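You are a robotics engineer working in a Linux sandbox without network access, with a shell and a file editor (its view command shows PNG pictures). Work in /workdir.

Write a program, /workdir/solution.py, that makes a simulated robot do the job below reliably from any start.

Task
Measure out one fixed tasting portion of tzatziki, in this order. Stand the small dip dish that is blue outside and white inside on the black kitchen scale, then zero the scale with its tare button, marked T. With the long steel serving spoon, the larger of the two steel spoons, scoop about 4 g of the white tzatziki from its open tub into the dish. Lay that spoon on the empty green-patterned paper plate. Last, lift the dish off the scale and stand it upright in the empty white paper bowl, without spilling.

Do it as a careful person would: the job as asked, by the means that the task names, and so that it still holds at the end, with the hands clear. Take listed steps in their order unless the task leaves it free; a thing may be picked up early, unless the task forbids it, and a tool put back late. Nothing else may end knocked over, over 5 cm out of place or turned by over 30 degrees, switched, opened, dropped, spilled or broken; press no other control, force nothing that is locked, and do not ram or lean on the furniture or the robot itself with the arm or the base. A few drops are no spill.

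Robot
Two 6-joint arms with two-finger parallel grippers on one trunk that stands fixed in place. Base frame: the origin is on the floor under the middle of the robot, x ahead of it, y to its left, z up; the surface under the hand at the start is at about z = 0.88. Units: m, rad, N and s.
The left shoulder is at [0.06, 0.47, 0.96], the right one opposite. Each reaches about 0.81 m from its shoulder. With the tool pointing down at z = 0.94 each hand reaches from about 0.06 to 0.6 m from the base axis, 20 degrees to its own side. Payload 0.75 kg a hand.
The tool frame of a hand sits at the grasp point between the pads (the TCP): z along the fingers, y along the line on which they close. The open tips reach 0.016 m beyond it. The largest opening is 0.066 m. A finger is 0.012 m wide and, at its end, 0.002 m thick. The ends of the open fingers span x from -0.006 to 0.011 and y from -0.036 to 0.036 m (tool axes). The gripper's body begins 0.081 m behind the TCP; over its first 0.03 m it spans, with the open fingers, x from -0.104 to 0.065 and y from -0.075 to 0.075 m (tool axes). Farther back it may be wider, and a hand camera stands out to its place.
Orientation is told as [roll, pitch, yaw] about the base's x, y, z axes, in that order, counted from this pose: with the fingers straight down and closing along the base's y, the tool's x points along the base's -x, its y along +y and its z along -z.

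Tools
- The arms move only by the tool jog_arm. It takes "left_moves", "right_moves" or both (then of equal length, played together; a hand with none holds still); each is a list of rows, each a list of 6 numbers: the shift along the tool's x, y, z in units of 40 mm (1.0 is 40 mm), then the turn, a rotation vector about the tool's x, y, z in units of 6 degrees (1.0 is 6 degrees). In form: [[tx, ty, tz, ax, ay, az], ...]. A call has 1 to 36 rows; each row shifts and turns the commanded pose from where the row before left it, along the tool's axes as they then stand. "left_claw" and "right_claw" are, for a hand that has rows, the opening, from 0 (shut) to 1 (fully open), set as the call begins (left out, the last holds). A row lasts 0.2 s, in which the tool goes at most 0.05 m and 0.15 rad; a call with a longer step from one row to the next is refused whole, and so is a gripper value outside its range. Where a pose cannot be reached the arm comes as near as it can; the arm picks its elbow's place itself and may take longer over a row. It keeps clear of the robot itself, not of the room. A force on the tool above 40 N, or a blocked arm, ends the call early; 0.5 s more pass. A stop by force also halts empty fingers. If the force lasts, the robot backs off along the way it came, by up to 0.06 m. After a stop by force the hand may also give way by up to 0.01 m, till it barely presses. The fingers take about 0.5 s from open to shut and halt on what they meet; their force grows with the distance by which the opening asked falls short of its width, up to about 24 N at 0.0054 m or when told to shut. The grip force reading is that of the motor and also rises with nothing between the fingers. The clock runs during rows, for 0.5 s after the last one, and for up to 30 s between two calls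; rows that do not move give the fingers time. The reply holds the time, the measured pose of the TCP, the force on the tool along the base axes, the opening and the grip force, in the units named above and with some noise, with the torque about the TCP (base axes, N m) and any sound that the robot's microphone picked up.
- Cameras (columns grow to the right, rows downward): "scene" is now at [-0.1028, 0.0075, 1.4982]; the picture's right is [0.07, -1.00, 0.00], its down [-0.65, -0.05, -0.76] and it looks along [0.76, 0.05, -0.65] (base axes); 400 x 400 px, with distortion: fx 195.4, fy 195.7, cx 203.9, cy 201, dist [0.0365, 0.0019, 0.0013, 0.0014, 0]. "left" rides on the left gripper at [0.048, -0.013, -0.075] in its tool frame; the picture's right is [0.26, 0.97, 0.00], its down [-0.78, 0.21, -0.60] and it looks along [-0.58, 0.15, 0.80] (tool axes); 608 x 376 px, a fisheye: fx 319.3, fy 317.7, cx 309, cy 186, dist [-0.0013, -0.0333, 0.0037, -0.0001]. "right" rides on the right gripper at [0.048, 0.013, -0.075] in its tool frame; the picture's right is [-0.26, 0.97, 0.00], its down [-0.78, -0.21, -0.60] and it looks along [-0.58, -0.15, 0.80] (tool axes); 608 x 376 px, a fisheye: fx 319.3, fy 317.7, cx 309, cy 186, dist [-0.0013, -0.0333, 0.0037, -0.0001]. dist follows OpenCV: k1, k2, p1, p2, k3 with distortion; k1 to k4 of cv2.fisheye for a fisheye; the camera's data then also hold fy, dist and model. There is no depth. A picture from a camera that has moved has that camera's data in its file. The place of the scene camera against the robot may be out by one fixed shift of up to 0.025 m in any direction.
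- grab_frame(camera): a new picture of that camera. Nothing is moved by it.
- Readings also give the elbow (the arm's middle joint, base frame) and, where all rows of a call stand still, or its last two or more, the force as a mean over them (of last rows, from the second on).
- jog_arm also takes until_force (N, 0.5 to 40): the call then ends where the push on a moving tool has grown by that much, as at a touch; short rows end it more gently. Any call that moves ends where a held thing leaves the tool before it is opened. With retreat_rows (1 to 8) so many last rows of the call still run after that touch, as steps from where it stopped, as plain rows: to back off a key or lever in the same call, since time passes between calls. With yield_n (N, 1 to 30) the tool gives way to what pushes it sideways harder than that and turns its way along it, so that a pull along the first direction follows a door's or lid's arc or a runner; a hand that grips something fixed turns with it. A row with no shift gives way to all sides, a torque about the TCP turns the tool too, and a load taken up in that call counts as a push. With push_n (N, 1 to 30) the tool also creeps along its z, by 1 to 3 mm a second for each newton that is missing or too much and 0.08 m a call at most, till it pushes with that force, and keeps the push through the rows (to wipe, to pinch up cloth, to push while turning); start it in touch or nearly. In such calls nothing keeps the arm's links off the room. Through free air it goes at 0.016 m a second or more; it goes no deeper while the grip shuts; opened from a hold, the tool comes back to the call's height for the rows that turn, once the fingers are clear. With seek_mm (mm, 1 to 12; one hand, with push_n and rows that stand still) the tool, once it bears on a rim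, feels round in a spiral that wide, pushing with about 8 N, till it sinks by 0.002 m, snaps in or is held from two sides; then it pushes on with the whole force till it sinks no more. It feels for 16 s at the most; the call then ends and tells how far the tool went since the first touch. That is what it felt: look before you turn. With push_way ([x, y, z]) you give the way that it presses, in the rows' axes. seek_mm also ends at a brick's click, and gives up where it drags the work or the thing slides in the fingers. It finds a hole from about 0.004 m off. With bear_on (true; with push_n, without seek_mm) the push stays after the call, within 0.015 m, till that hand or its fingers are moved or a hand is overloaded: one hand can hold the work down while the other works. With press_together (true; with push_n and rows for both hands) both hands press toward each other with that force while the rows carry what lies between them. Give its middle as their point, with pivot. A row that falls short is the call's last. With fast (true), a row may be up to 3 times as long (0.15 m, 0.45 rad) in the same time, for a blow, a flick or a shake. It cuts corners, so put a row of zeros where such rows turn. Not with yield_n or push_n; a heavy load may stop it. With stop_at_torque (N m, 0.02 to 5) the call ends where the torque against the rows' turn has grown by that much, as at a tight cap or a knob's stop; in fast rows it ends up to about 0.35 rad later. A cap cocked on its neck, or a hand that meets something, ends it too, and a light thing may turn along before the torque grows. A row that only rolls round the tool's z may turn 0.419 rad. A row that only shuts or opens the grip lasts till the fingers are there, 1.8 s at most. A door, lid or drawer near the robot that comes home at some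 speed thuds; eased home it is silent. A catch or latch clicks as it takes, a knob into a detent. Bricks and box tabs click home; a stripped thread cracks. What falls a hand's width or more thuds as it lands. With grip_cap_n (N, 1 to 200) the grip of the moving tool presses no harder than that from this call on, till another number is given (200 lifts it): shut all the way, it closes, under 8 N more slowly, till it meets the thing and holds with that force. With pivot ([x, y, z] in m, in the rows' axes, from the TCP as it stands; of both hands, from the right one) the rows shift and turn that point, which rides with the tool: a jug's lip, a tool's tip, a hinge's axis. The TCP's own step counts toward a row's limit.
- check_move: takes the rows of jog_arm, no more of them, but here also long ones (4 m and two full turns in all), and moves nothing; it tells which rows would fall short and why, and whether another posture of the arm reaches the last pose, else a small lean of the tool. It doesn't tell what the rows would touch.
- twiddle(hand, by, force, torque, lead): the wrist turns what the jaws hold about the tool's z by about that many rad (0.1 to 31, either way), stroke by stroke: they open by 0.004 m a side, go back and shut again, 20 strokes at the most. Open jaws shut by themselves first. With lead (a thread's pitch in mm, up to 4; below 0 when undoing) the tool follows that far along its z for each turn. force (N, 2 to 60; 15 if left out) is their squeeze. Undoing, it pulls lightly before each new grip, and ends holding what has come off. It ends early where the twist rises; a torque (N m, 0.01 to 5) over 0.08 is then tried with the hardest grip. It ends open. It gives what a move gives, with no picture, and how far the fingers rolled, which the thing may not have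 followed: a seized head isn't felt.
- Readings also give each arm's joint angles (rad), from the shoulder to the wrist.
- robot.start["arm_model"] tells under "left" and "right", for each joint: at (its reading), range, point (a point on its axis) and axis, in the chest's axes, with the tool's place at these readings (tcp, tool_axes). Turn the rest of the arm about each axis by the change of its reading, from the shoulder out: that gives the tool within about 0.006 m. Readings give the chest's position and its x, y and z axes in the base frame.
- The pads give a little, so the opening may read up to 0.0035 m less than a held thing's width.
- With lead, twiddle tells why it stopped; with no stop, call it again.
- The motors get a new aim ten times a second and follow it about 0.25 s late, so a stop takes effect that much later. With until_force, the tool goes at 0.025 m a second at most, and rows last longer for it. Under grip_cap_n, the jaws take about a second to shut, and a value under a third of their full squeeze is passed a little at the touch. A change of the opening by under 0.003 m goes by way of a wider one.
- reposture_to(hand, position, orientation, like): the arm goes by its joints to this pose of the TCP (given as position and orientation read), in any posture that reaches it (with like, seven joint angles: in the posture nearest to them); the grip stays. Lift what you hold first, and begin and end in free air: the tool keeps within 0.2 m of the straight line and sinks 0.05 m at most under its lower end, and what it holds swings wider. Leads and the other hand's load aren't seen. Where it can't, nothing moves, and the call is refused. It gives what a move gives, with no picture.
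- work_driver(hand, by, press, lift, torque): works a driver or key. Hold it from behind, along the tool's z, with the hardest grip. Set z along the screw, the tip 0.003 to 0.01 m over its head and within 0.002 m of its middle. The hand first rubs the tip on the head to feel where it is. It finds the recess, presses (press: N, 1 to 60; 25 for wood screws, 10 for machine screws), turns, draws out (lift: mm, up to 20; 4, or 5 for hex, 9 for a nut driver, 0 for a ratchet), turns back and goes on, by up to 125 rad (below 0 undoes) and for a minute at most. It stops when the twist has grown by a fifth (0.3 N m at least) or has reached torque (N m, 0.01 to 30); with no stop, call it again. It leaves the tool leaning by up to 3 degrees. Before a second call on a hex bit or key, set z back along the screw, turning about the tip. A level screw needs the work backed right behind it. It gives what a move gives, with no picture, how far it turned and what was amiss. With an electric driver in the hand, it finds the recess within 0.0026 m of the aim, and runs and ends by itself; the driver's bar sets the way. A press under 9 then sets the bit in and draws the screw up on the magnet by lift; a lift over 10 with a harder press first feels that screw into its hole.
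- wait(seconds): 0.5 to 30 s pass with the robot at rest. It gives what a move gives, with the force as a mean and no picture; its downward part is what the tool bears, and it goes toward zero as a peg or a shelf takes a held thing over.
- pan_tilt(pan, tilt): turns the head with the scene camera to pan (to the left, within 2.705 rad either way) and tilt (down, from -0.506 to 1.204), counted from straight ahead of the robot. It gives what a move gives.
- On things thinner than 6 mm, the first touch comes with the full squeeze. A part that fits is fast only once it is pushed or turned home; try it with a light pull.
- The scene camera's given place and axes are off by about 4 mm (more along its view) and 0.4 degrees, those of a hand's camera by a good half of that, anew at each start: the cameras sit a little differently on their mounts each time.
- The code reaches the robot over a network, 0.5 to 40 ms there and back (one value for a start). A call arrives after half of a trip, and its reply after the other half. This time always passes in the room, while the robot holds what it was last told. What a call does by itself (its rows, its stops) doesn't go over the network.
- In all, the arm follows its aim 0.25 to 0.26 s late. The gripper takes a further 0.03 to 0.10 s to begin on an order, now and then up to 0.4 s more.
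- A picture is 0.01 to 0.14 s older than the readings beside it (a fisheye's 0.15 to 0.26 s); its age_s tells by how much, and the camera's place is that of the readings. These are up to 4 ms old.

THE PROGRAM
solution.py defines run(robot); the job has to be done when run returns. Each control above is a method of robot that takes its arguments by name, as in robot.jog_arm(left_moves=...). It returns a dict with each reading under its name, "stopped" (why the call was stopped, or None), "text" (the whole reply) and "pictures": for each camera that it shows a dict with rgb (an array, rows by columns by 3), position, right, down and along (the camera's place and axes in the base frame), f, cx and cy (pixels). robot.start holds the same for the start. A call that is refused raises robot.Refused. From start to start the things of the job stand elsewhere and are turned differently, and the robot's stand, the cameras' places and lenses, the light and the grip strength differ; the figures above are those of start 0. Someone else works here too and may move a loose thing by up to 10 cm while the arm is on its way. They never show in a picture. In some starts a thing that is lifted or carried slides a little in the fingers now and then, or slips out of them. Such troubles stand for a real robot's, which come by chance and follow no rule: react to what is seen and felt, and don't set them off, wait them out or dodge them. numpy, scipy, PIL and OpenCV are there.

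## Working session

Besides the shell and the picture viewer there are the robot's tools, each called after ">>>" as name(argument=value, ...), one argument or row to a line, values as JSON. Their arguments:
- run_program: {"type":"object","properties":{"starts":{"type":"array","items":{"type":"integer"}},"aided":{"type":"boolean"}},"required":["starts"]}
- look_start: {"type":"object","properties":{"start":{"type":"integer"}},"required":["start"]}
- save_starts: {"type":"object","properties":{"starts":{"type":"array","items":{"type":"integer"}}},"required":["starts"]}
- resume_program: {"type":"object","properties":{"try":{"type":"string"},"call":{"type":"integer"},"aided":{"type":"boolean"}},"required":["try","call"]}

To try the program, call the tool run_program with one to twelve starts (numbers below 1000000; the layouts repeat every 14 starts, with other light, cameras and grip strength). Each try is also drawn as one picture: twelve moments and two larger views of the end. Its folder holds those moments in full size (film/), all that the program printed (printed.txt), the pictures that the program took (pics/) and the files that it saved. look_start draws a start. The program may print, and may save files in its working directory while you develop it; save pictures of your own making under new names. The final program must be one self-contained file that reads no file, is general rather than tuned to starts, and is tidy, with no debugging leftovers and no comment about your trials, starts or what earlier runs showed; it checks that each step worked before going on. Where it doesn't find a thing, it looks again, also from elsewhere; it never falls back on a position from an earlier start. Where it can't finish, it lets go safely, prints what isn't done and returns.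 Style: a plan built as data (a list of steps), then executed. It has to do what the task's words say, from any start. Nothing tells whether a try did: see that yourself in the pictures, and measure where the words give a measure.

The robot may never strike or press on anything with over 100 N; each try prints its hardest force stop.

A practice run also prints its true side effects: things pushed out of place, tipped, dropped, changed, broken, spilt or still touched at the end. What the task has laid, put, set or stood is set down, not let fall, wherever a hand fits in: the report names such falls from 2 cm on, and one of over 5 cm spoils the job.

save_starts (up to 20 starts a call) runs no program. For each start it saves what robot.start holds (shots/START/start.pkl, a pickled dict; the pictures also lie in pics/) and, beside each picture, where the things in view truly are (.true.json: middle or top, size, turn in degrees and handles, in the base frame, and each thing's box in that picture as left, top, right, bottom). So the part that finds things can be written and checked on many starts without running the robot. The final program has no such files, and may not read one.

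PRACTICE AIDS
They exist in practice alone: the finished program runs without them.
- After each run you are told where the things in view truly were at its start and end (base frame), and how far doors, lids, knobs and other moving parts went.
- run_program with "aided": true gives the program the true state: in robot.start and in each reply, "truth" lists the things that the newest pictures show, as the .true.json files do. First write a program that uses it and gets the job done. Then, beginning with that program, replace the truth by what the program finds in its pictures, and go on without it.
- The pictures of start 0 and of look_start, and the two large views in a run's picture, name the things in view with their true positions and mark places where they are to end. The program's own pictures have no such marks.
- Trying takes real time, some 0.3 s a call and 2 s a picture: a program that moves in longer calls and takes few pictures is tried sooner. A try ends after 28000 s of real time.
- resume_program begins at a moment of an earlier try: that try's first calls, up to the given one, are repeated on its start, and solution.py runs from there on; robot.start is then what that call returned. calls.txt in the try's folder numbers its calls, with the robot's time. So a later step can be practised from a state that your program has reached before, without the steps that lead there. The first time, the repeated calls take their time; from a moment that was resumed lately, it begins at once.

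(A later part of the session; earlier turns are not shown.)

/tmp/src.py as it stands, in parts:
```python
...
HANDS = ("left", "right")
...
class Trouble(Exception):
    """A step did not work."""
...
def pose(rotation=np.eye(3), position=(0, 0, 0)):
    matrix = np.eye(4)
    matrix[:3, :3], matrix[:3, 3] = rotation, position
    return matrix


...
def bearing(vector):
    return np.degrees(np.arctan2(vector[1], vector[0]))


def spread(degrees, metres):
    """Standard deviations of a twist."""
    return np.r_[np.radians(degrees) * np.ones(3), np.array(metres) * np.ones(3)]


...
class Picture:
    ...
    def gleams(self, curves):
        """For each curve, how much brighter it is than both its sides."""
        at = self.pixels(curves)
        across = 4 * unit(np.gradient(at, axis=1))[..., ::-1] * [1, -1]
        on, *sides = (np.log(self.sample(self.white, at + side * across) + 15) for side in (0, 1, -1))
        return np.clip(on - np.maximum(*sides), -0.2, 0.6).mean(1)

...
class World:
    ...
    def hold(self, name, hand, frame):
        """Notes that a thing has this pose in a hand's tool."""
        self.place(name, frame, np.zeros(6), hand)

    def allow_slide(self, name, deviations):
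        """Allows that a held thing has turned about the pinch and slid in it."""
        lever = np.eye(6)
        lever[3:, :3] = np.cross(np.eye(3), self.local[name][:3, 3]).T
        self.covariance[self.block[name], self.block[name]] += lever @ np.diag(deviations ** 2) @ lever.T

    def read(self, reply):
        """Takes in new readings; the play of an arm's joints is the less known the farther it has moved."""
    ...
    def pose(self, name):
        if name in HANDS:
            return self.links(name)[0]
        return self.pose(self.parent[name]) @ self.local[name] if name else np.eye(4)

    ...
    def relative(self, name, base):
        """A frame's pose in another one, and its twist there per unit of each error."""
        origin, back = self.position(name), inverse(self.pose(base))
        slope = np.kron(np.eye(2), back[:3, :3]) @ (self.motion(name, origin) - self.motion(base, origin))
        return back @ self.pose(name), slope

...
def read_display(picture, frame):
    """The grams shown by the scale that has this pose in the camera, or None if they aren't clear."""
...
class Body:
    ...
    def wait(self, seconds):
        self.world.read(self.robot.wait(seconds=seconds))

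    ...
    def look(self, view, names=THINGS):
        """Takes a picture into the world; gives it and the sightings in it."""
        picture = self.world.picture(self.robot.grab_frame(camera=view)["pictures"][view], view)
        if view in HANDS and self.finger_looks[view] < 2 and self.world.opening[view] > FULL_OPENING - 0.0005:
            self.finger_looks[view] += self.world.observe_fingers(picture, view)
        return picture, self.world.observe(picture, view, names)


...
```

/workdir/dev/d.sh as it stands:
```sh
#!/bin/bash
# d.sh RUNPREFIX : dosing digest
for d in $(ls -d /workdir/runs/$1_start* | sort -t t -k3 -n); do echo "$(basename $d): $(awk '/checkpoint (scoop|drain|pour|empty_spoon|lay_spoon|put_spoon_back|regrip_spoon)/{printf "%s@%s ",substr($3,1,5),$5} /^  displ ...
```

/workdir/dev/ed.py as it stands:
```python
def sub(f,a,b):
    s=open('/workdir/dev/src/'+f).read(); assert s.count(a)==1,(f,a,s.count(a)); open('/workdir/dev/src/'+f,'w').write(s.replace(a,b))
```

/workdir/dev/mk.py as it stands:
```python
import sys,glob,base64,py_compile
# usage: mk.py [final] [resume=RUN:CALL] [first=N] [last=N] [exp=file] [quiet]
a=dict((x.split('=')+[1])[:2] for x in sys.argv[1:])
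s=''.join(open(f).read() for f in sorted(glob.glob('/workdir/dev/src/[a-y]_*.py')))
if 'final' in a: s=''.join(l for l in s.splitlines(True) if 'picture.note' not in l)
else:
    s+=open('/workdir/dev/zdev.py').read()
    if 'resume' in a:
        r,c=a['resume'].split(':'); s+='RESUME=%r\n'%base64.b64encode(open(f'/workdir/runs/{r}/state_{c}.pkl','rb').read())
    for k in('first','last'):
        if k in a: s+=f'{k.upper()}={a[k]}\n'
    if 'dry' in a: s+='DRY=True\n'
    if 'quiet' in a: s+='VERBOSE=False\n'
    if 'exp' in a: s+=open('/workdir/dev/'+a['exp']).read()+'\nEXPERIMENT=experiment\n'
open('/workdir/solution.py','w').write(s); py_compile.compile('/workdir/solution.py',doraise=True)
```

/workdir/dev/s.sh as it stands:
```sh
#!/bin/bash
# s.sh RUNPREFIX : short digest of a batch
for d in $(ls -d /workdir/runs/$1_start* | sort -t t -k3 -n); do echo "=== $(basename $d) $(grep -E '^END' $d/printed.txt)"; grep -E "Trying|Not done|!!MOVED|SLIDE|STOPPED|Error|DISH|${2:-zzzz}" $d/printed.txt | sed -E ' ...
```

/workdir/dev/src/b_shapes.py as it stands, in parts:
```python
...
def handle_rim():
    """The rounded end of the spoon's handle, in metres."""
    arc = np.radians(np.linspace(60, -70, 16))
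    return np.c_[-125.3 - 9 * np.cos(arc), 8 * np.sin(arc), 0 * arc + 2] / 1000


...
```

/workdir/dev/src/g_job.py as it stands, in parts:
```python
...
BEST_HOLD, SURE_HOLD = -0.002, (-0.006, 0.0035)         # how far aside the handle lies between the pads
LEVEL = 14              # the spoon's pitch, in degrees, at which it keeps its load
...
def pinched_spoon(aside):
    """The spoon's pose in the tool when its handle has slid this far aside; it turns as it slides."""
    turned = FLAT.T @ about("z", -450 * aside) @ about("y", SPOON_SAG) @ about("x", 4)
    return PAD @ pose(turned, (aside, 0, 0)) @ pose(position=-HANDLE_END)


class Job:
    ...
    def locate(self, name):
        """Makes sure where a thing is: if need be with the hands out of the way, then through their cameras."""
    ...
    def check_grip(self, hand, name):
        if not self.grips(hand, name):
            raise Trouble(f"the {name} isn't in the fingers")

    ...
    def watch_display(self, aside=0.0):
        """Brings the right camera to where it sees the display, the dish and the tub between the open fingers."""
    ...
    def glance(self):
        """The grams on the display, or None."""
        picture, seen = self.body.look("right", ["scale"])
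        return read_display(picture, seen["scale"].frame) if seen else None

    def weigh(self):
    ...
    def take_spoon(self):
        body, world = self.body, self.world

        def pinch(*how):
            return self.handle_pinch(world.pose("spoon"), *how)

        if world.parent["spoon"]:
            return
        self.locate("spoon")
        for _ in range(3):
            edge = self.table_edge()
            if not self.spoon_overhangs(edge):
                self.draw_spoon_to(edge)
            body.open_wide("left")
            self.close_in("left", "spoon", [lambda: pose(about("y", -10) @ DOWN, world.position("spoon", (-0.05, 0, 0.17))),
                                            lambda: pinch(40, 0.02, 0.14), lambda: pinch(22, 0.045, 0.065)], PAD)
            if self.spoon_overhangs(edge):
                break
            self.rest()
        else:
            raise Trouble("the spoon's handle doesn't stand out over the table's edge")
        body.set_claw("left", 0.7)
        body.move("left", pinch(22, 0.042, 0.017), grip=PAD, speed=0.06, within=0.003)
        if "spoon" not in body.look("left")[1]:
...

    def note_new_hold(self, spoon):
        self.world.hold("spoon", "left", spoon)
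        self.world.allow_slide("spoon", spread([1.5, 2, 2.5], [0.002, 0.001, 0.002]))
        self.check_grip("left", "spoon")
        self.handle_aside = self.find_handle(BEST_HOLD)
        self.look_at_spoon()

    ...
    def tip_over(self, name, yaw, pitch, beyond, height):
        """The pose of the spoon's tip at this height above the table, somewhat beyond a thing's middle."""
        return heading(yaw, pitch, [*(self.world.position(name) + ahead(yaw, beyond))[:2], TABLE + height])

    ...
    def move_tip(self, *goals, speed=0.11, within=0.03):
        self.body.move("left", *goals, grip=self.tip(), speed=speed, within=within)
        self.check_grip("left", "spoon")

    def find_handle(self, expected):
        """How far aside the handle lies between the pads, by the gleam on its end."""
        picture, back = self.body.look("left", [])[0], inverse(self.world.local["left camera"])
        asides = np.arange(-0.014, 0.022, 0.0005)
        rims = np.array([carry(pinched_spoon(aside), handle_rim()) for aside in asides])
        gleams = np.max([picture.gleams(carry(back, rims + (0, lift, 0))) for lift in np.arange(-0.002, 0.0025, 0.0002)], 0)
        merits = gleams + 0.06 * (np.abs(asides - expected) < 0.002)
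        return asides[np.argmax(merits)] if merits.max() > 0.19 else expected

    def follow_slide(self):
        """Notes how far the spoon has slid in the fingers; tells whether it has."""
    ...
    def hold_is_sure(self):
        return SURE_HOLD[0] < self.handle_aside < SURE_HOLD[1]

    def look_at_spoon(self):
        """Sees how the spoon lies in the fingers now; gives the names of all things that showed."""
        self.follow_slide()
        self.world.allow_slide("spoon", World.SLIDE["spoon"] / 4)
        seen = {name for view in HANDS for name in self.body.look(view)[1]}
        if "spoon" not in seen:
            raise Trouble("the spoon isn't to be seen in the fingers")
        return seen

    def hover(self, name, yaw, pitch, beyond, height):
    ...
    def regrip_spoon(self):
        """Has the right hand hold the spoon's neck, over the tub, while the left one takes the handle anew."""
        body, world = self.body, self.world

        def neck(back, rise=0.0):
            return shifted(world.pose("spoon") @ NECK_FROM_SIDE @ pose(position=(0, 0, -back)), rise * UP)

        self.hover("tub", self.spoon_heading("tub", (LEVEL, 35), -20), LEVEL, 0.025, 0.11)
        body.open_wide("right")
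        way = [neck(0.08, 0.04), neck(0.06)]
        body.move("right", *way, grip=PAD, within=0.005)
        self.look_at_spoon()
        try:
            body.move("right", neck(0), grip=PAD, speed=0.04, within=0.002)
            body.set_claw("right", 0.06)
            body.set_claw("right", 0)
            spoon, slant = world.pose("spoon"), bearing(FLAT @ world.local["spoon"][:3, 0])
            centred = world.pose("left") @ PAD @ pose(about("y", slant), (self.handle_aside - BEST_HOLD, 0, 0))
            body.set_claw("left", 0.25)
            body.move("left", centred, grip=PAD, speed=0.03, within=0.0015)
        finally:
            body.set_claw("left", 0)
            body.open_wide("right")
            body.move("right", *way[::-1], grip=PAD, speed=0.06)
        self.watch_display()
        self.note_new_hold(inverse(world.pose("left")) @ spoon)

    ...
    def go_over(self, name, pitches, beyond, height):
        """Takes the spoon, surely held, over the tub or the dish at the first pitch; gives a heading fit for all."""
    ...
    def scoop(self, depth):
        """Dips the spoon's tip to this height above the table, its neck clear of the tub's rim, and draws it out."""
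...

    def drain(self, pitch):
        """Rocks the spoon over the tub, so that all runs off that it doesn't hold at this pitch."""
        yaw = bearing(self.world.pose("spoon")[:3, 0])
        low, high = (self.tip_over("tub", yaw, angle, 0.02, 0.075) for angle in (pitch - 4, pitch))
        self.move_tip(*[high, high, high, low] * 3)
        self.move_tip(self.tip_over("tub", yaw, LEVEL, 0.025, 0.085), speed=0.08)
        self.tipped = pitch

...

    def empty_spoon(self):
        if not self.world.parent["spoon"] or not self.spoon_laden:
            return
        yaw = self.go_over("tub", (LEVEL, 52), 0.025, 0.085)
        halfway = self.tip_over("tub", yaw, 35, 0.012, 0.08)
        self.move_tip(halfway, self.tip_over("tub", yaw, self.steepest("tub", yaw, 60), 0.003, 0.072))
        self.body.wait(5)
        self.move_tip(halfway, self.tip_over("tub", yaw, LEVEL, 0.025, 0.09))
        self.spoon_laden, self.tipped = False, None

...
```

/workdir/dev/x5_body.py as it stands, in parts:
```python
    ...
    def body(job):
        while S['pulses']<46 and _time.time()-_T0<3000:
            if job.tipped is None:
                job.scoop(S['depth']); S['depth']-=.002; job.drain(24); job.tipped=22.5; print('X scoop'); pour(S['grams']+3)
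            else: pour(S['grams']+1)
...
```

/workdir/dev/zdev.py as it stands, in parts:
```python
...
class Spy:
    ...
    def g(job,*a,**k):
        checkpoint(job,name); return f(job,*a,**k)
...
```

```bash
cd /workdir/dev; cp -r src src_old3; cat > e1.py <<'E'
from ed import sub
sub('b_shapes.py','np.linspace(60, -70, 16)','np.linspace(75, -40, 15)')
sub('g_job.py','''for lift in np.arange(-0.002, 0.0025, 0.0002)], 0)
        merits = gleams + 0.06 * (np.abs(asides - expected) < 0.002)
        return asides[np.argmax(merits)] if merits.max() > 0.19 else expected''','''for lift in lifts], 0)
        best = np.argmax(gleams - 5 * np.abs(asides - expected))
        return asides[best] if gleams[best] > 0.1 else expected''')
sub('g_job.py','''        asides = np.arange(-0.014, 0.022, 0.0005)
''','''        asides, lifts = np.arange(-0.014, 0.022, 0.0005), np.arange(-0.0014, 0.0035, 0.0002)
''')
sub('g_job.py','(self.handle_aside - BEST_HOLD, 0, 0))','(self.handle_aside - BEST_HOLD, 0, 0.0008))')
sub('g_job.py','''        seen = {name for view in HANDS for name in self.body.look(view)[1]}
        if "spoon" not in seen:
            raise Trouble("the spoon isn't to be seen in the fingers")
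        return seen
''','''        for _ in range(3):
            seen = {name for view in HANDS for name in self.body.look(view)[1]}
            if "spoon" in seen:
                return seen
            self.assume_hold(pinched_spoon(self.handle_aside))
        raise Trouble("the spoon isn't to be seen in the fingers")
''')
sub('g_job.py','''    def note_new_hold(self, spoon):
        self.world.hold("spoon", "left", spoon)
        self.world.allow_slide("spoon", spread([1.5, 2, 2.5], [0.002, 0.001, 0.002]))
        self.check_grip("left", "spoon")
''','''    def assume_hold(self, spoon):
        self.world.hold("spoon", "left", spoon)
        self.world.allow_slide("spoon", spread([1.5, 2, 2.5], [0.002, 0.001, 0.002]))
        self.check_grip("left", "spoon")

    def note_new_hold(self, spoon):
        self.assume_hold(spoon)
''')
sub('g_job.py','''        return read_display(picture, seen["scale"].frame) if seen else None''',
'''        return read_display(picture, seen["scale"].frame if seen else self.world.relative("scale", "right camera")[0])''')
s=open('src/g_job.py').read()
a=s.index('    def drain(self'); b=s.index('    def empty_spoon')
s=s[:a]+'''    def drain(self):
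        """Rocks the spoon over the tub, so that all runs off that would leave it in one big lump."""
        yaw = bearing(self.world.pose("spoon")[:3, 0])
        low, high = (self.tip_over("tub", yaw, pitch, 0.02, 0.075) for pitch in (20, 24))
        self.move_tip(*[high, high, high, low] * 3)
        self.move_tip(self.tip_over("tub", yaw, LEVEL, 0.025, 0.085), speed=0.08)
        self.tipped = 22.5

    def pour(self, shown, enough):
        """Tips the spoon over the dish in short strokes, each a little steeper, till the display shows enough."""
        yaw = self.go_over("dish", (LEVEL, 38), 0.012, 0.072)
        steepest = self.steepest("dish", yaw, 48)
        while self.hold_is_sure():
            low, high = (self.tip_over("dish", yaw, min(self.tipped, steepest) - back, 0.012, 0.068) for back in (12, 0))
            self.move_tip(high, high, high, low)
            grams = self.glance()
            shown = max(shown, grams or 0)
            self.tipped += 0.4 if shown else 1.2
            if self.tipped > steepest + 3:
                self.tipped = None
            if grams is None or grams >= enough or self.tipped is None:
                break
            if self.follow_slide():
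                self.look_at_spoon()
        self.move_tip(self.tip_over("dish", yaw, LEVEL, 0.02, 0.08), speed=0.06)

    def measure_out(self, wanted):
        """Scoops and pours till the dish holds the wanted grams, give or take one; weighs with the spoon aside."""
        self.take_spoon()
        self.locate("tub")
        self.watch_display()
        depths = iter(np.arange(0.029, 0.016, -0.004))
        for _ in range(15):
            if self.spoon_laden:
                self.go_over("tub", (LEVEL, 35), 0.025, 0.085)
                self.body.wait(1)
            grams = self.weigh()
            if grams > wanted + 1:
                print(f"The dish holds {grams} g instead of {wanted} g.")
            if grams >= wanted - 1:
                return
            if self.tipped is None:
                self.scoop(next(depths, 0.017))
            if self.tipped == LEVEL:
                self.drain()
            self.pour(grams, wanted - 1)
        raise Trouble(f"the dish holds less than {wanted} g")

'''+s[b:]
open('src/g_job.py','w').write(s)
E
python3 e1.py; python3 mk.py quiet
```

```text
(no output)
```

>>> run_program(
  starts=[100,101,102,103,104,105,106,107,108,109,110,111],
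  aided=true,
)

```text
start 100: the program ran to its end; ended at 214 s after 175 calls; force stops 0; side effects: none; picture: runs/064_start100/film.png
truly, at the start (base frame, m): dip dish middle [0.287, -0.058, 0.895], turned 33.0 degrees; kitchen scale pan top [0.498, -0.2, 0.898], turned -90.0 degrees; kitchen scale tare button middle [0.394, -0.255, 0.899], slid to -0.0 (shut 0.0, open 0.002); serving spoon middle [0.315, 0.083, 0.89], turned 0.0 degrees; tzatziki tub middle [0.536, 0.029, 0.914], turned 83.0 degrees; paper plate middle [0.383, 0.314, 0.891], turned -82.0 degrees; paper bowl middle [0.31, -0.34, 0.901], turned -90.0 degrees; kitchen scale middle [0.48, -0.2, 0.889], turned -90.0 degrees
truly, at the end (base frame, m): dip dish middle [0.377, -0.369, 0.897], turned 35.0 degrees; kitchen scale pan top [0.498, -0.2, 0.898], turned -90.0 degrees; kitchen scale tare button middle [0.394, -0.255, 0.899], slid to -0.0 (shut 0.0, open 0.002); serving spoon middle [0.355, 0.297, 0.903], turned 31.0 degrees; tzatziki tub middle [0.537, 0.032, 0.914], turned 85.0 degrees; paper plate middle [0.391, 0.319, 0.891], turned -82.0 degrees; paper bowl middle [0.37, -0.368, 0.901], turned -86.0 degrees; kitchen scale middle [0.48, -0.2, 0.889], turned -90.0 degrees
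truly, parts that move: kitchen scale tare button slides from 0 (shut) to 2 (open) mm: -0 at the start, -0 to 2 on the way, -0 at the end
......................................................................................................................................................................................................................................................................................................................................................................................................................................................................................................................................................................................................................................................................................................................................................................................................................................................................................................................................................................................................................................................................................................................................................................................................................................................................................................................................................................................................................................................................................................................................................................................................................................................................................................................................................................................................................................................................................................................................................................................................................................................................................................................................................................................................................................................................................................................................................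.............................................................................................................................................................................................................................................

start 101: the program ran to its end; ended at 235 s after 199 calls; force stops 0; side effects: none; picture: runs/064_start101/film.png
truly, at the start (base frame, m): dip dish middle [0.268, 0.035, 0.895], turned -114.0 degrees; kitchen scale pan top [0.498, -0.1, 0.898], turned -90.0 degrees; kitchen scale tare button middle [0.394, -0.155, 0.899], slid to -0.0 (shut 0.0, open 0.002); serving spoon middle [0.315, 0.183, 0.89], turned 0.0 degrees; tzatziki tub middle [0.51, 0.067, 0.914], turned -167.0 degrees; paper plate middle [0.396, 0.373, 0.891], turned -178.0 degrees; paper bowl middle [0.31, -0.24, 0.901], turned -90.0 degrees; kitchen scale middle [0.48, -0.1, 0.889], turned -90.0 degrees; tzatziki tub lid middle [0.7, 0.15, 0.885], turned -90.0 degrees
truly, at the end (base frame, m): dip dish middle [0.309, -0.24, 0.897], turned -122.0 degrees; kitchen scale pan top [0.498, -0.1, 0.898], turned -90.0 degrees; kitchen scale tare button middle [0.394, -0.155, 0.899], slid to -0.0 (shut 0.0, open 0.002); serving spoon middle [0.365, 0.355, 0.903], turned 31.0 degrees; tzatziki tub middle [0.51, 0.067, 0.914], turned -167.0 degrees; paper plate middle [0.403, 0.377, 0.891], turned -178.0 degrees; paper bowl middle [0.305, -0.242, 0.901], turned -88.0 degrees; kitchen scale middle [0.48, -0.1, 0.889], turned -90.0 degrees
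truly, parts that move: kitchen scale tare button slides from 0 (shut) to 2 (open) mm: -0 at the start, -0 to 2 on the way, -0 at the end
......................................................................................................................................................................................................................................................................................................................................................................................................................................................................................................................................................................................................................................................................................................................................................................................................................................................................................................................................................................................................................................................................................................................................................................................................................................................................................................................................................................................................................................................................................................................................................................................................................................................................................................................................................................................................................................................................................................................................................................................................................................................................................................................................................................................................................................................................................................................................................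.............................................................................................................................................................................................................................................

start 102: the program ran to its end; ended at 220 s after 107 calls; force stops 0; side effects: none; picture: runs/064_start102/film.png
truly, at the start (base frame, m): dip dish middle [0.265, -0.018, 0.895], turned -133.0 degrees; kitchen scale pan top [0.498, -0.15, 0.898], turned -90.0 degrees; kitchen scale tare button middle [0.394, -0.205, 0.899], slid to -0.0 (shut 0.0, open 0.002); serving spoon middle [0.315, 0.133, 0.89], turned 0.0 degrees; tzatziki tub middle [0.535, 0.073, 0.914], turned 0.0 degrees; paper plate middle [0.36, 0.418, 0.891], turned -116.0 degrees; paper bowl middle [0.31, -0.29, 0.901], turned -90.0 degrees; kitchen scale middle [0.48, -0.15, 0.889], turned -90.0 degrees; tzatziki tub lid middle [0.7, 0.1, 0.885], turned -90.0 degrees
truly, at the end (base frame, m): dip dish middle [0.499, -0.151, 0.913], turned -133.0 degrees; kitchen scale pan top [0.498, -0.15, 0.898], turned -90.0 degrees; kitchen scale tare button middle [0.394, -0.205, 0.899], slid to -0.0 (shut 0.0, open 0.002); serving spoon middle [0.381, 0.161, 0.891], turned 4.0 degrees; tzatziki tub middle [0.535, 0.073, 0.914], turned 0.0 degrees; paper plate middle [0.36, 0.418, 0.891], turned -116.0 degrees; paper bowl middle [0.31, -0.29, 0.901], turned -90.0 degrees; kitchen scale middle [0.48, -0.15, 0.889], turned -90.0 degrees
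truly, parts that move: kitchen scale tare button slides from 0 (shut) to 2 (open) mm: -0 at the start, -0 to 2 on the way, -0 at the end
......................................................................................................................................................................................................................................................................................................................................................................................................................................................................................................................................................................................................................................................................................................................................................................................................................................................................................................................................................................................................................................................................................................................................................................................................................................................................................................................................................................................................................................................................................................................................................................................................................................................................................................................................................................................................................................................................................................................................................................................................................................................................................................................................................................................................................................................................................................................................................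.............................................................................................................................................................................................................................................

start 103: the program ran to its end; ended at 219 s after 175 calls; force stops 0; side effects: none; picture: runs/064_start103/film.png
truly, at the start (base frame, m): dip dish middle [0.288, -0.125, 0.895], turned 168.0 degrees; kitchen scale pan top [0.498, -0.15, 0.898], turned -90.0 degrees; kitchen scale tare button middle [0.394, -0.205, 0.899], slid to -0.0 (shut 0.0, open 0.002); serving spoon middle [0.315, 0.133, 0.89], turned 0.0 degrees; tzatziki tub middle [0.552, 0.069, 0.914], turned -179.0 degrees; paper plate middle [0.366, 0.341, 0.891], turned -87.0 degrees; paper bowl middle [0.31, -0.29, 0.901], turned -90.0 degrees; kitchen scale middle [0.48, -0.15, 0.889], turned -90.0 degrees
truly, at the end (base frame, m): dip dish middle [0.307, -0.286, 0.897], turned 163.0 degrees; kitchen scale pan top [0.498, -0.15, 0.898], turned -90.0 degrees; kitchen scale tare button middle [0.394, -0.205, 0.899], slid to -0.0 (shut 0.0, open 0.002); serving spoon middle [0.323, 0.314, 0.903], turned 31.0 degrees; tzatziki tub middle [0.552, 0.069, 0.914], turned -179.0 degrees; paper plate middle [0.359, 0.336, 0.891], turned -87.0 degrees; paper bowl middle [0.304, -0.288, 0.901], turned -89.0 degrees; kitchen scale middle [0.48, -0.15, 0.889], turned -90.0 degrees
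truly, parts that move: kitchen scale tare button slides from 0 (shut) to 2 (open) mm: -0 at the start, -0 to 2 on the way, -0 at the end
......................................................................................................................................................................................................................................................................................................................................................................................................................................................................................................................................................................................................................................................................................................................................................................................................................................................................................................................................................................................................................................................................................................................................................................................................................................................................................................................................................................................................................................................................................................................................................................................................................................................................................................................................................................................................................................................................................................................................................................................................................................................................................................................................................................................................................................................................................................................................................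.............................................................................................................................................................................................................................................

start 104: the program ran to its end; ended at 425 s after 342 calls; force stops 0; side effects: none; picture: runs/064_start104/film.png
truly, at the start (base frame, m): dip dish middle [0.284, -0.179, 0.895], turned 81.0 degrees; kitchen scale pan top [0.498, -0.2, 0.898], turned -90.0 degrees; kitchen scale tare button middle [0.394, -0.255, 0.899], slid to -0.0 (shut 0.0, open 0.002); serving spoon middle [0.315, 0.083, 0.89], turned 0.0 degrees; tzatziki tub middle [0.559, -0.001, 0.914], turned 76.0 degrees; paper plate middle [0.352, 0.306, 0.891], turned -4.0 degrees; paper bowl middle [0.31, -0.34, 0.901], turned -90.0 degrees; kitchen scale middle [0.48, -0.2, 0.889], turned -90.0 degrees
truly, at the end (base frame, m): dip dish middle [0.315, -0.335, 0.897], turned 73.0 degrees; kitchen scale pan top [0.498, -0.2, 0.898], turned -90.0 degrees; serving spoon middle [0.318, 0.287, 0.903], turned 30.0 degrees; tzatziki tub middle [0.559, -0.001, 0.914], turned 76.0 degrees; paper plate middle [0.355, 0.307, 0.891], turned -5.0 degrees; paper bowl middle [0.31, -0.336, 0.901], turned -87.0 degrees; kitchen scale middle [0.48, -0.2, 0.889], turned -90.0 degrees
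truly, parts that move: kitchen scale tare button slides from 0 (shut) to 2 (open) mm: -0 at the start, -0 to 2 on the way, -0 at the end
......................................................................................................................................................................................................................................................................................................................................................................................................................................................................................................................................................................................................................................................................................................................................................................................................................................................................................................................................................................................................................................................................................................................................................................................................................................................................................................................................................................................................................................................................................................................................................................................................................................................................................................................................................................................................................................................................................................................................................................................................................................................................................................................................................................................................................................................................................................................................................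.............................................................................................................................................................................................................................................

start 105: the program ran to its end; ended at 351 s after 300 calls; force stops 0; side effects: none; picture: runs/064_start105/film.png
truly, at the start (base frame, m): dip dish middle [0.28, -0.113, 0.895], turned -45.0 degrees; kitchen scale pan top [0.498, -0.2, 0.898], turned -90.0 degrees; kitchen scale tare button middle [0.394, -0.255, 0.899], slid to -0.0 (shut 0.0, open 0.002); serving spoon middle [0.315, 0.083, 0.89], turned 0.0 degrees; tzatziki tub middle [0.525, 0.02, 0.914], turned 0.0 degrees; paper plate middle [0.352, 0.29, 0.891], turned 162.0 degrees; paper bowl middle [0.31, -0.34, 0.901], turned -90.0 degrees; kitchen scale middle [0.48, -0.2, 0.889], turned -90.0 degrees; tzatziki tub lid middle [0.7, 0.05, 0.885], turned -90.0 degrees
truly, at the end (base frame, m): dip dish middle [0.31, -0.338, 0.897], turned -51.0 degrees; kitchen scale pan top [0.498, -0.2, 0.898], turned -90.0 degrees; serving spoon middle [0.31, 0.261, 0.903], turned 27.0 degrees; tzatziki tub middle [0.525, 0.02, 0.914], turned 0.0 degrees; paper plate middle [0.344, 0.286, 0.891], turned 162.0 degrees; paper bowl middle [0.305, -0.338, 0.901], turned -89.0 degrees; kitchen scale middle [0.48, -0.2, 0.889], turned -90.0 degrees
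truly, parts that move: kitchen scale tare button slides from 0 (shut) to 2 (open) mm: -0 at the start, -0 to 0.5 on the way, -0 at the end
....................................................................................................................................................................................................................................................................................................................................................................................................................................................................................................................................................................................................................................................................................................................................................................................................................................................................................................................................................................................................................................................................................................................................................................................................................................................................................................................................................................................................................................................................................................................................................................................................................................................................................................................................................................................................................................................................................................................................................................................................................................................................................................................................................................................................................................................................................................................................................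...............................................................................................................................................................................................................................................

start 106: the program ran to its end; ended at 216 s after 178 calls; force stops 0; side effects: none; picture: runs/064_start106/film.png
truly, at the start (base frame, m): dip dish middle [0.264, -0.086, 0.895], turned 157.0 degrees; kitchen scale pan top [0.498, -0.2, 0.898], turned -90.0 degrees; kitchen scale tare button middle [0.394, -0.255, 0.899], slid to -0.0 (shut 0.0, open 0.002); serving spoon middle [0.315, 0.083, 0.89], turned 0.0 degrees; tzatziki tub middle [0.48, 0.0, 0.914], turned -90.0 degrees; paper plate middle [0.352, 0.34, 0.891], turned 63.0 degrees; paper bowl middle [0.31, -0.34, 0.901], turned -90.0 degrees; kitchen scale middle [0.48, -0.2, 0.889], turned -90.0 degrees; tzatziki tub lid middle [0.7, 0.05, 0.885], turned -90.0 degrees
truly, at the end (base frame, m): dip dish middle [0.313, -0.339, 0.897], turned 150.0 degrees; kitchen scale pan top [0.498, -0.2, 0.898], turned -90.0 degrees; serving spoon middle [0.321, 0.322, 0.903], turned 29.0 degrees; tzatziki tub middle [0.48, 0.0, 0.914], turned -90.0 degrees; paper plate middle [0.359, 0.344, 0.891], turned 64.0 degrees; paper bowl middle [0.308, -0.339, 0.901], turned -89.0 degrees; kitchen scale middle [0.48, -0.2, 0.889], turned -90.0 degrees
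truly, parts that move: kitchen scale tare button slides from 0 (shut) to 2 (open) mm: -0 at the start, -0 to 2 on the way, -0 at the end
......................................................................................................................................................................................................................................................................................................................................................................................................................................................................................................................................................................................................................................................................................................................................................................................................................................................................................................................................................................................................................................................................................................................................................................................................................................................................................................................................................................................................................................................................................................................................................................................................................................................................................................................................................................................................................................................................................................................................................................................................................................................................................................................................................................................................................................................................................................................................................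.............................................................................................................................................................................................................................................

start 107: the program ran to its end; ended at 320 s after 270 calls; force stops 0; side effects: none; picture: runs/064_start107/film.png
truly, at the start (base frame, m): dip dish middle [0.324, -0.083, 0.895], turned 135.0 degrees; kitchen scale pan top [0.548, -0.15, 0.898], turned -90.0 degrees; kitchen scale tare button middle [0.444, -0.205, 0.899], slid to -0.0 (shut 0.0, open 0.002); serving spoon middle [0.365, 0.133, 0.89], turned 0.0 degrees; tzatziki tub middle [0.592, 0.086, 0.914], turned -34.0 degrees; paper plate middle [0.389, 0.366, 0.891], turned -97.0 degrees; paper bowl middle [0.36, -0.29, 0.901], turned -90.0 degrees; kitchen scale middle [0.53, -0.15, 0.889], turned -90.0 degrees
truly, at the end (base frame, m): dip dish middle [0.355, -0.287, 0.897], turned 141.0 degrees; kitchen scale pan top [0.548, -0.15, 0.898], turned -90.0 degrees; serving spoon middle [0.357, 0.352, 0.903], turned 29.0 degrees; tzatziki tub middle [0.592, 0.086, 0.914], turned -34.0 degrees; paper plate middle [0.393, 0.369, 0.891], turned -96.0 degrees; paper bowl middle [0.351, -0.29, 0.901], turned -89.0 degrees; kitchen scale middle [0.53, -0.15, 0.889], turned -90.0 degrees
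truly, parts that move: kitchen scale tare button slides from 0 (shut) to 2 (open) mm: -0 at the start, -0 to 2 on the way, -0 at the end
......................................................................................................................................................................................................................................................................................................................................................................................................................................................................................................................................................................................................................................................................................................................................................................................................................................................................................................................................................................................................................................................................................................................................................................................................................................................................................................................................................................................................................................................................................................................................................................................................................................................................................................................................................................................................................................................................................................................................................................................................................................................................................................................................................................................................................................................................................................................................................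.............................................................................................................................................................................................................................................

start 108: the program ran to its end; ended at 220 s after 177 calls; force stops 0; side effects: none; picture: runs/064_start108/film.png
truly, at the start (base frame, m): dip dish middle [0.438, -0.074, 0.895], turned 104.0 degrees; kitchen scale pan top [0.648, -0.2, 0.898], turned -90.0 degrees; kitchen scale tare button middle [0.544, -0.255, 0.899], slid to -0.0 (shut 0.0, open 0.002); serving spoon middle [0.465, 0.083, 0.89], turned 0.0 degrees; tzatziki tub middle [0.63, 0.0, 0.914], turned -90.0 degrees; paper plate middle [0.501, 0.346, 0.891], turned -44.0 degrees; paper bowl middle [0.46, -0.34, 0.901], turned -90.0 degrees; kitchen scale middle [0.63, -0.2, 0.889], turned -90.0 degrees
truly, at the end (base frame, m): dip dish middle [0.447, -0.369, 0.897], turned 105.0 degrees; kitchen scale pan top [0.648, -0.2, 0.898], turned -90.0 degrees; serving spoon middle [0.471, 0.322, 0.903], turned 27.0 degrees; tzatziki tub middle [0.63, 0.0, 0.914], turned -90.0 degrees; paper plate middle [0.513, 0.35, 0.891], turned -47.0 degrees; paper bowl middle [0.444, -0.37, 0.901], turned -90.0 degrees
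truly, parts that move: kitchen scale tare button slides from 0 (shut) to 2 (open) mm: -0 at the start, -0 to 2 on the way, -0 at the end
......................................................................................................................................................................................................................................................................................................................................................................................................................................................................................................................................................................................................................................................................................................................................................................................................................................................................................................................................................................................................................................................................................................................................................................................................................................................................................................................................................................................................................................................................................................................................................................................................................................................................................................................................................................................................................................................................................................................................................................................................................................................................................................................................................................................................................................................................................................................................................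.............................................................................................................................................................................................................................................

start 109: the program ran to its end; ended at 310 s after 257 calls; force stops 0; side effects: none; picture: runs/064_start109/film.png
truly, at the start (base frame, m): dip dish middle [0.283, -0.212, 0.895], turned 88.0 degrees; kitchen scale pan top [0.498, -0.25, 0.898], turned -90.0 degrees; kitchen scale tare button middle [0.394, -0.305, 0.899], slid to -0.0 (shut 0.0, open 0.002); serving spoon middle [0.315, 0.033, 0.89], turned 0.0 degrees; tzatziki tub middle [0.559, -0.077, 0.914], turned 178.0 degrees; paper plate middle [0.37, 0.277, 0.891], turned 18.0 degrees; paper bowl middle [0.31, -0.39, 0.901], turned -90.0 degrees; kitchen scale middle [0.48, -0.25, 0.889], turned -90.0 degrees
truly, at the end (base frame, m): dip dish middle [0.309, -0.387, 0.897], turned 72.0 degrees; kitchen scale pan top [0.498, -0.25, 0.898], turned -90.0 degrees; serving spoon middle [0.336, 0.26, 0.903], turned 29.0 degrees; tzatziki tub middle [0.559, -0.077, 0.914], turned 178.0 degrees; paper plate middle [0.374, 0.279, 0.891], turned 17.0 degrees; paper bowl middle [0.305, -0.387, 0.901], turned -89.0 degrees; kitchen scale middle [0.48, -0.25, 0.889], turned -90.0 degrees
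truly, parts that move: kitchen scale tare button slides from 0 (shut) to 2 (open) mm: -0 at the start, -0 to 2 on the way, -0 at the end
......................................................................................................................................................................................................................................................................................................................................................................................................................................................................................................................................................................................................................................................................................................................................................................................................................................................................................................................................................................................................................................................................................................................................................................................................................................................................................................................................................................................................................................................................................................................................................................................................................................................................................................................................................................................................................................................................................................................................................................................................................................................................................................................................................................................................................................................................................................................................................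.............................................................................................................................................................................................................................................

start 110: the program ran to its end; ended at 306 s after 267 calls; force stops 0; side effects: none; picture: runs/064_start110/film.png
truly, at the start (base frame, m): dip dish middle [0.276, -0.058, 0.895], turned -100.0 degrees; kitchen scale pan top [0.498, -0.1, 0.898], turned -90.0 degrees; kitchen scale tare button middle [0.394, -0.155, 0.899], slid to -0.0 (shut 0.0, open 0.002); serving spoon middle [0.315, 0.183, 0.89], turned 0.0 degrees; tzatziki tub middle [0.525, 0.141, 0.914], turned -98.0 degrees; paper plate middle [0.381, 0.395, 0.891], turned -5.0 degrees; paper bowl middle [0.31, -0.24, 0.901], turned -90.0 degrees; kitchen scale middle [0.48, -0.1, 0.889], turned -90.0 degrees
truly, at the end (base frame, m): dip dish middle [0.31, -0.239, 0.897], turned -95.0 degrees; kitchen scale pan top [0.498, -0.1, 0.898], turned -90.0 degrees; kitchen scale tare button middle [0.394, -0.155, 0.899], slid to -0.0 (shut 0.0, open 0.002); serving spoon middle [0.349, 0.373, 0.903], turned 32.0 degrees; tzatziki tub middle [0.525, 0.141, 0.914], turned -98.0 degrees; paper plate middle [0.389, 0.4, 0.891], turned -5.0 degrees; paper bowl middle [0.304, -0.241, 0.901], turned -90.0 degrees; kitchen scale middle [0.48, -0.1, 0.889], turned -90.0 degrees
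truly, parts that move: kitchen scale tare button slides from 0 (shut) to 2 (open) mm: -0 at the start, -0 to 1.1 on the way, -0 at the end
....................................................................................................................................................................................................................................................................................................................................................................................................................................................................................................................................................................................................................................................................................................................................................................................................................................................................................................................................................................................................................................................................................................................................................................................................................................................................................................................................................................................................................................................................................................................................................................................................................................................................................................................................................................................................................................................................................................................................................................................................................................................................................................................................................................................................................................................................................................................................................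...............................................................................................................................................................................................................................................

start 111: the program ran to its end; ended at 242 s after 201 calls; force stops 0; side effects: none; picture: runs/064_start111/film.png
truly, at the start (base frame, m): dip dish middle [0.311, -0.085, 0.895], turned -84.0 degrees; kitchen scale pan top [0.498, -0.15, 0.898], turned -90.0 degrees; kitchen scale tare button middle [0.394, -0.205, 0.899], slid to -0.0 (shut 0.0, open 0.002); serving spoon middle [0.315, 0.133, 0.89], turned 0.0 degrees; tzatziki tub middle [0.522, 0.028, 0.914], turned 81.0 degrees; paper plate middle [0.415, 0.321, 0.891], turned -90.0 degrees; paper bowl middle [0.31, -0.29, 0.901], turned -90.0 degrees; kitchen scale middle [0.48, -0.15, 0.889], turned -90.0 degrees
truly, at the end (base frame, m): dip dish middle [0.307, -0.282, 0.897], turned -80.0 degrees; kitchen scale pan top [0.498, -0.15, 0.898], turned -90.0 degrees; kitchen scale tare button middle [0.394, -0.205, 0.899], slid to -0.0 (shut 0.0, open 0.002); serving spoon middle [0.384, 0.303, 0.903], turned 29.0 degrees; tzatziki tub middle [0.522, 0.028, 0.914], turned 81.0 degrees; paper plate middle [0.424, 0.325, 0.891], turned -90.0 degrees; paper bowl middle [0.305, -0.285, 0.901], turned -87.0 degrees; kitchen scale middle [0.48, -0.15, 0.889], turned -90.0 degrees
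truly, parts that move: kitchen scale tare button slides from 0 (shut) to 2 (open) mm: -0 at the start, -0 to 2 on the way, -0 at the end
......................................................................................................................................................................................................................................................................................................................................................................................................................................................................................................................................................................................................................................................................................................................................................................................................................................................................................................................................................................................................................................................................................................................................................................................................................................................................................................................................................................................................................................................................................................................................................................................................................................................................................................................................................................................................................................................................................................................................................................................................................................................................................................................................................................................................................................................................................................................................................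.............................................................................................................................................................................................................................................
```

```bash
cd /workdir/dev; ./d.sh 064 | cut -c1-700; ./s.sh 064 | cut -c1-200
```

```text
064_start100: 0 (h0.0) 0 scoop@68 drain@83 pour@85 0 0 0 2 2 4 4 empty@120 lay_s@128 (h2.5) 1128s
064_start101: 0 (h-3.5) 0 scoop@74 drain@90 pour@92 (h-5.5) 0 0 0 0 0 0 0 0 0 0 3 4 empty@141 lay_s@149 1424s
064_start102: 0 <Trying to scoop 4 g of tzatziki into the dish: the spoon isn't where it was.> <Trying to scoop 4 g of tzatziki into the dish: the spoon isn't to be seen.> <Trying to scoop 4 g of tzatziki into the dish: the spoon isn't to be seen.> <Trying to scoop 4 g of tzatziki into the dish: the spoon isn't to be seen.> <Not done: scoop 4 g of tzatziki into the dish; give what is left on the spoon back to the tub; lay the spoon on the plate; stand t> 603s
064_start103: 0 (h-2.0) 0 scoop@64 drain@80 pour@82 0 0 0 0 2 4 4 empty@117 lay_s@126 (h3.0) 1085s
064_start104: 0 <Trying to scoop 4 g of tzatziki into the dish: the spoon isn't where it was.> <Trying to scoop 4 g of tzatziki into the dish: the left arm can't reach there.> (h-2.5) 0 scoop@111 (h6.0) regri@120 (h0.0) drain@159 pour@161 0 (h3.5) regri@176 (h-2.5) 0 pour@211 (h-0.5) 0 0 0 (h3.0) 0 0 0 2 2 4 (h5.5) regri@249 (h-2.5) 4 empty@286 lay_s@294 1603s
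064_start105: 0 (h0.0) 0 scoop@69 drain@83 pour@85 0 0 0 (h5.0) regri@108 (h-2.0) 0 pour@144 0 2 2 (h3.0) 2 3 (h6.5) regri@180 (h0.5) 3 empty@215 lay_s@223 (h10.0) regri@225 (h-1.0) 1483s
064_start106: 0 (h0.0) 0 scoop@68 drain@83 pour@85 0 0 0 2 2 2 4 4 empty@122 lay_s@130 (h2.0) 1170s
064_start107: 0 (h-3.0) 0 scoop@68 (h3.0) drain@83 pour@85 (h10.0) regri@94 (h1.0) 0 0 0 0 0 0 0 3 (h3.5) regri@155 (h-2.5) 3 empty@187 (h4.5) regri@188 (h0.0) lay_s@220 1770s
064_start108: 0 (h0.5) 0 scoop@70 drain@84 pour@86 2 2 2 4 (h2.5) 4 empty@115 lay_s@123 1136s
064_start109: 0 (h1.5) 0 scoop@73 drain@87 pour@89 0 0 0 (h4.5) regri@110 (h-2.0) 0 pour@143 0 2 2 2 2 4 (h4.0) regri@171 (h-1.0) 4 empty@203 lay_s@211 1364s
064_start110: 0 (h-4.0) 0 scoop@68 drain@82 pour@84 0 (h-11.0) regri@100 (h-2.5) 0 pour@134 0 (h-0.5) 0 (h-3.5) 0 0 0 0 0 0 3 3 empty@184 (h-5.5) lay_s@192 (h-11.0) regri@194 (h-9.0) (h-2.5) 1662s
064_start111: 0 (h-1.5) 0 scoop@67 drain@81 pour@83 0 0 2 2 2 4 (h3.0) 4 empty@117 lay_s@125 (h7.0) regri@127 (h-1.0) (h6.0) 1214s
=== 064_start100 END real 1128
 !!MOVED paper bowl [310. -340. 901.] [54. -26. 0.] -90.0
 SLIDE spoon left camera
 !!MOVED paper plate [383. 314. 891.] [8. 5. 0.] -82.0
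 !!MOVED paper bowl [364. -366. 901.] [6. -2. 0.] -86.0
=== 064_start101 END real 1424
 SLIDE spoon left camera
 !!MOVED paper plate [396. 373. 891.] [7. 4. 0.] -178.0
 !!MOVED paper bowl [310. -240. 901.] [-5. -2. 0.] -88.0
=== 064_start102 END real 603
 !!MOVED serving spoon [315. 133. 890.] [66. 28. 1.] 4.0
Trying to scoop 4 g of tzatziki into the dish: the spoon isn't where it was.
Trying to scoop 4 g of tzatziki into the dish: the spoon isn't to be seen.
Trying to scoop 4 g of tzatziki into the dish: the spoon isn't to be seen.
Trying to scoop 4 g of tzatziki into the dish: the spoon isn't to be seen.
Not done: scoop 4 g of tzatziki into the dish; give what is left on the spoon back to the tub; lay the spoon on the plate; stand the dish in the bowl; take the hands away
=== 064_start103 END real 1085
 SLIDE spoon left camera
 !!MOVED paper plate [366. 341. 891.] [-7. -5. 0.] -87.0
 !!MOVED paper bowl [310. -290. 901.] [-6. 2. 0.] -89.0
=== 064_start104 END real 1603
 !!MOVED serving spoon [315. 83. 890.] [88. 2. 1.] 0.0
Trying to scoop 4 g of tzatziki into the dish: the spoon isn't where it was.
Trying to scoop 4 g of tzatziki into the dish: the left arm can't reach there.
 !!MOVED serving spoon [403. 85. 891.] [-98. -3. -1.] -2.0
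 SLIDE spoon left camera
 !!MOVED paper bowl [310. -340. 901.] [0. 4. 0.] -87.0
=== 064_start105 END real 1483
 SLIDE spoon left camera
 !!MOVED paper plate [352. 290. 891.] [-8. -4. 0.] 162.0
 !!MOVED paper bowl [310. -340. 901.] [-5. 2. 0.] -89.0
=== 064_start106 END real 1170
 !!MOVED paper plate [352. 340. 891.] [7. 4. 0.] 64.0
=== 064_start107 END real 1770
 !!MOVED paper plate [389. 366. 891.] [4. 3. 0.] -96.0
 !!MOVED paper bowl [360. -290. 901.] [-9. 0. 0.] -89.0
=== 064_start108 END real 1136
 !!MOVED paper bowl [460. -340. 901.] [-9. -29. 0.] -90.0
 !!MOVED paper plate [501. 346. 891.] [12. 4. 0.] -47.0
 !!MOVED paper bowl [451. -369. 901.] [-7. -1. 0.] -90.0
=== 064_start109 END real 1364
 SLIDE spoon left camera
 SLIDE spoon left camera
 !!MOVED paper plate [370. 277. 891.] [4. 2. 0.] 17.0
 !!MOVED paper bowl [310. -390. 901.] [-5. 3. 0.] -89.0
=== 064_start110 END real 1662
 SLIDE spoon left camera
 SLIDE spoon left camera
 SLIDE spoon left camera
 !!MOVED paper plate [381. 395. 891.] [8. 5. 0.] -5.0
 !!MOVED paper bowl [310. -240. 901.] [-6. -1. 0.] -90.0
=== 064_start111 END real 1214
 SLIDE dish right camera
 SLIDE spoon left camera
 !!MOVED paper plate [415. 321. 891.] [9. 4. 0.] -90.0
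 SLIDE dish right camera
 !!MOVED paper bowl [310. -290. 901.] [-5. 5. 0.] -87.0
```

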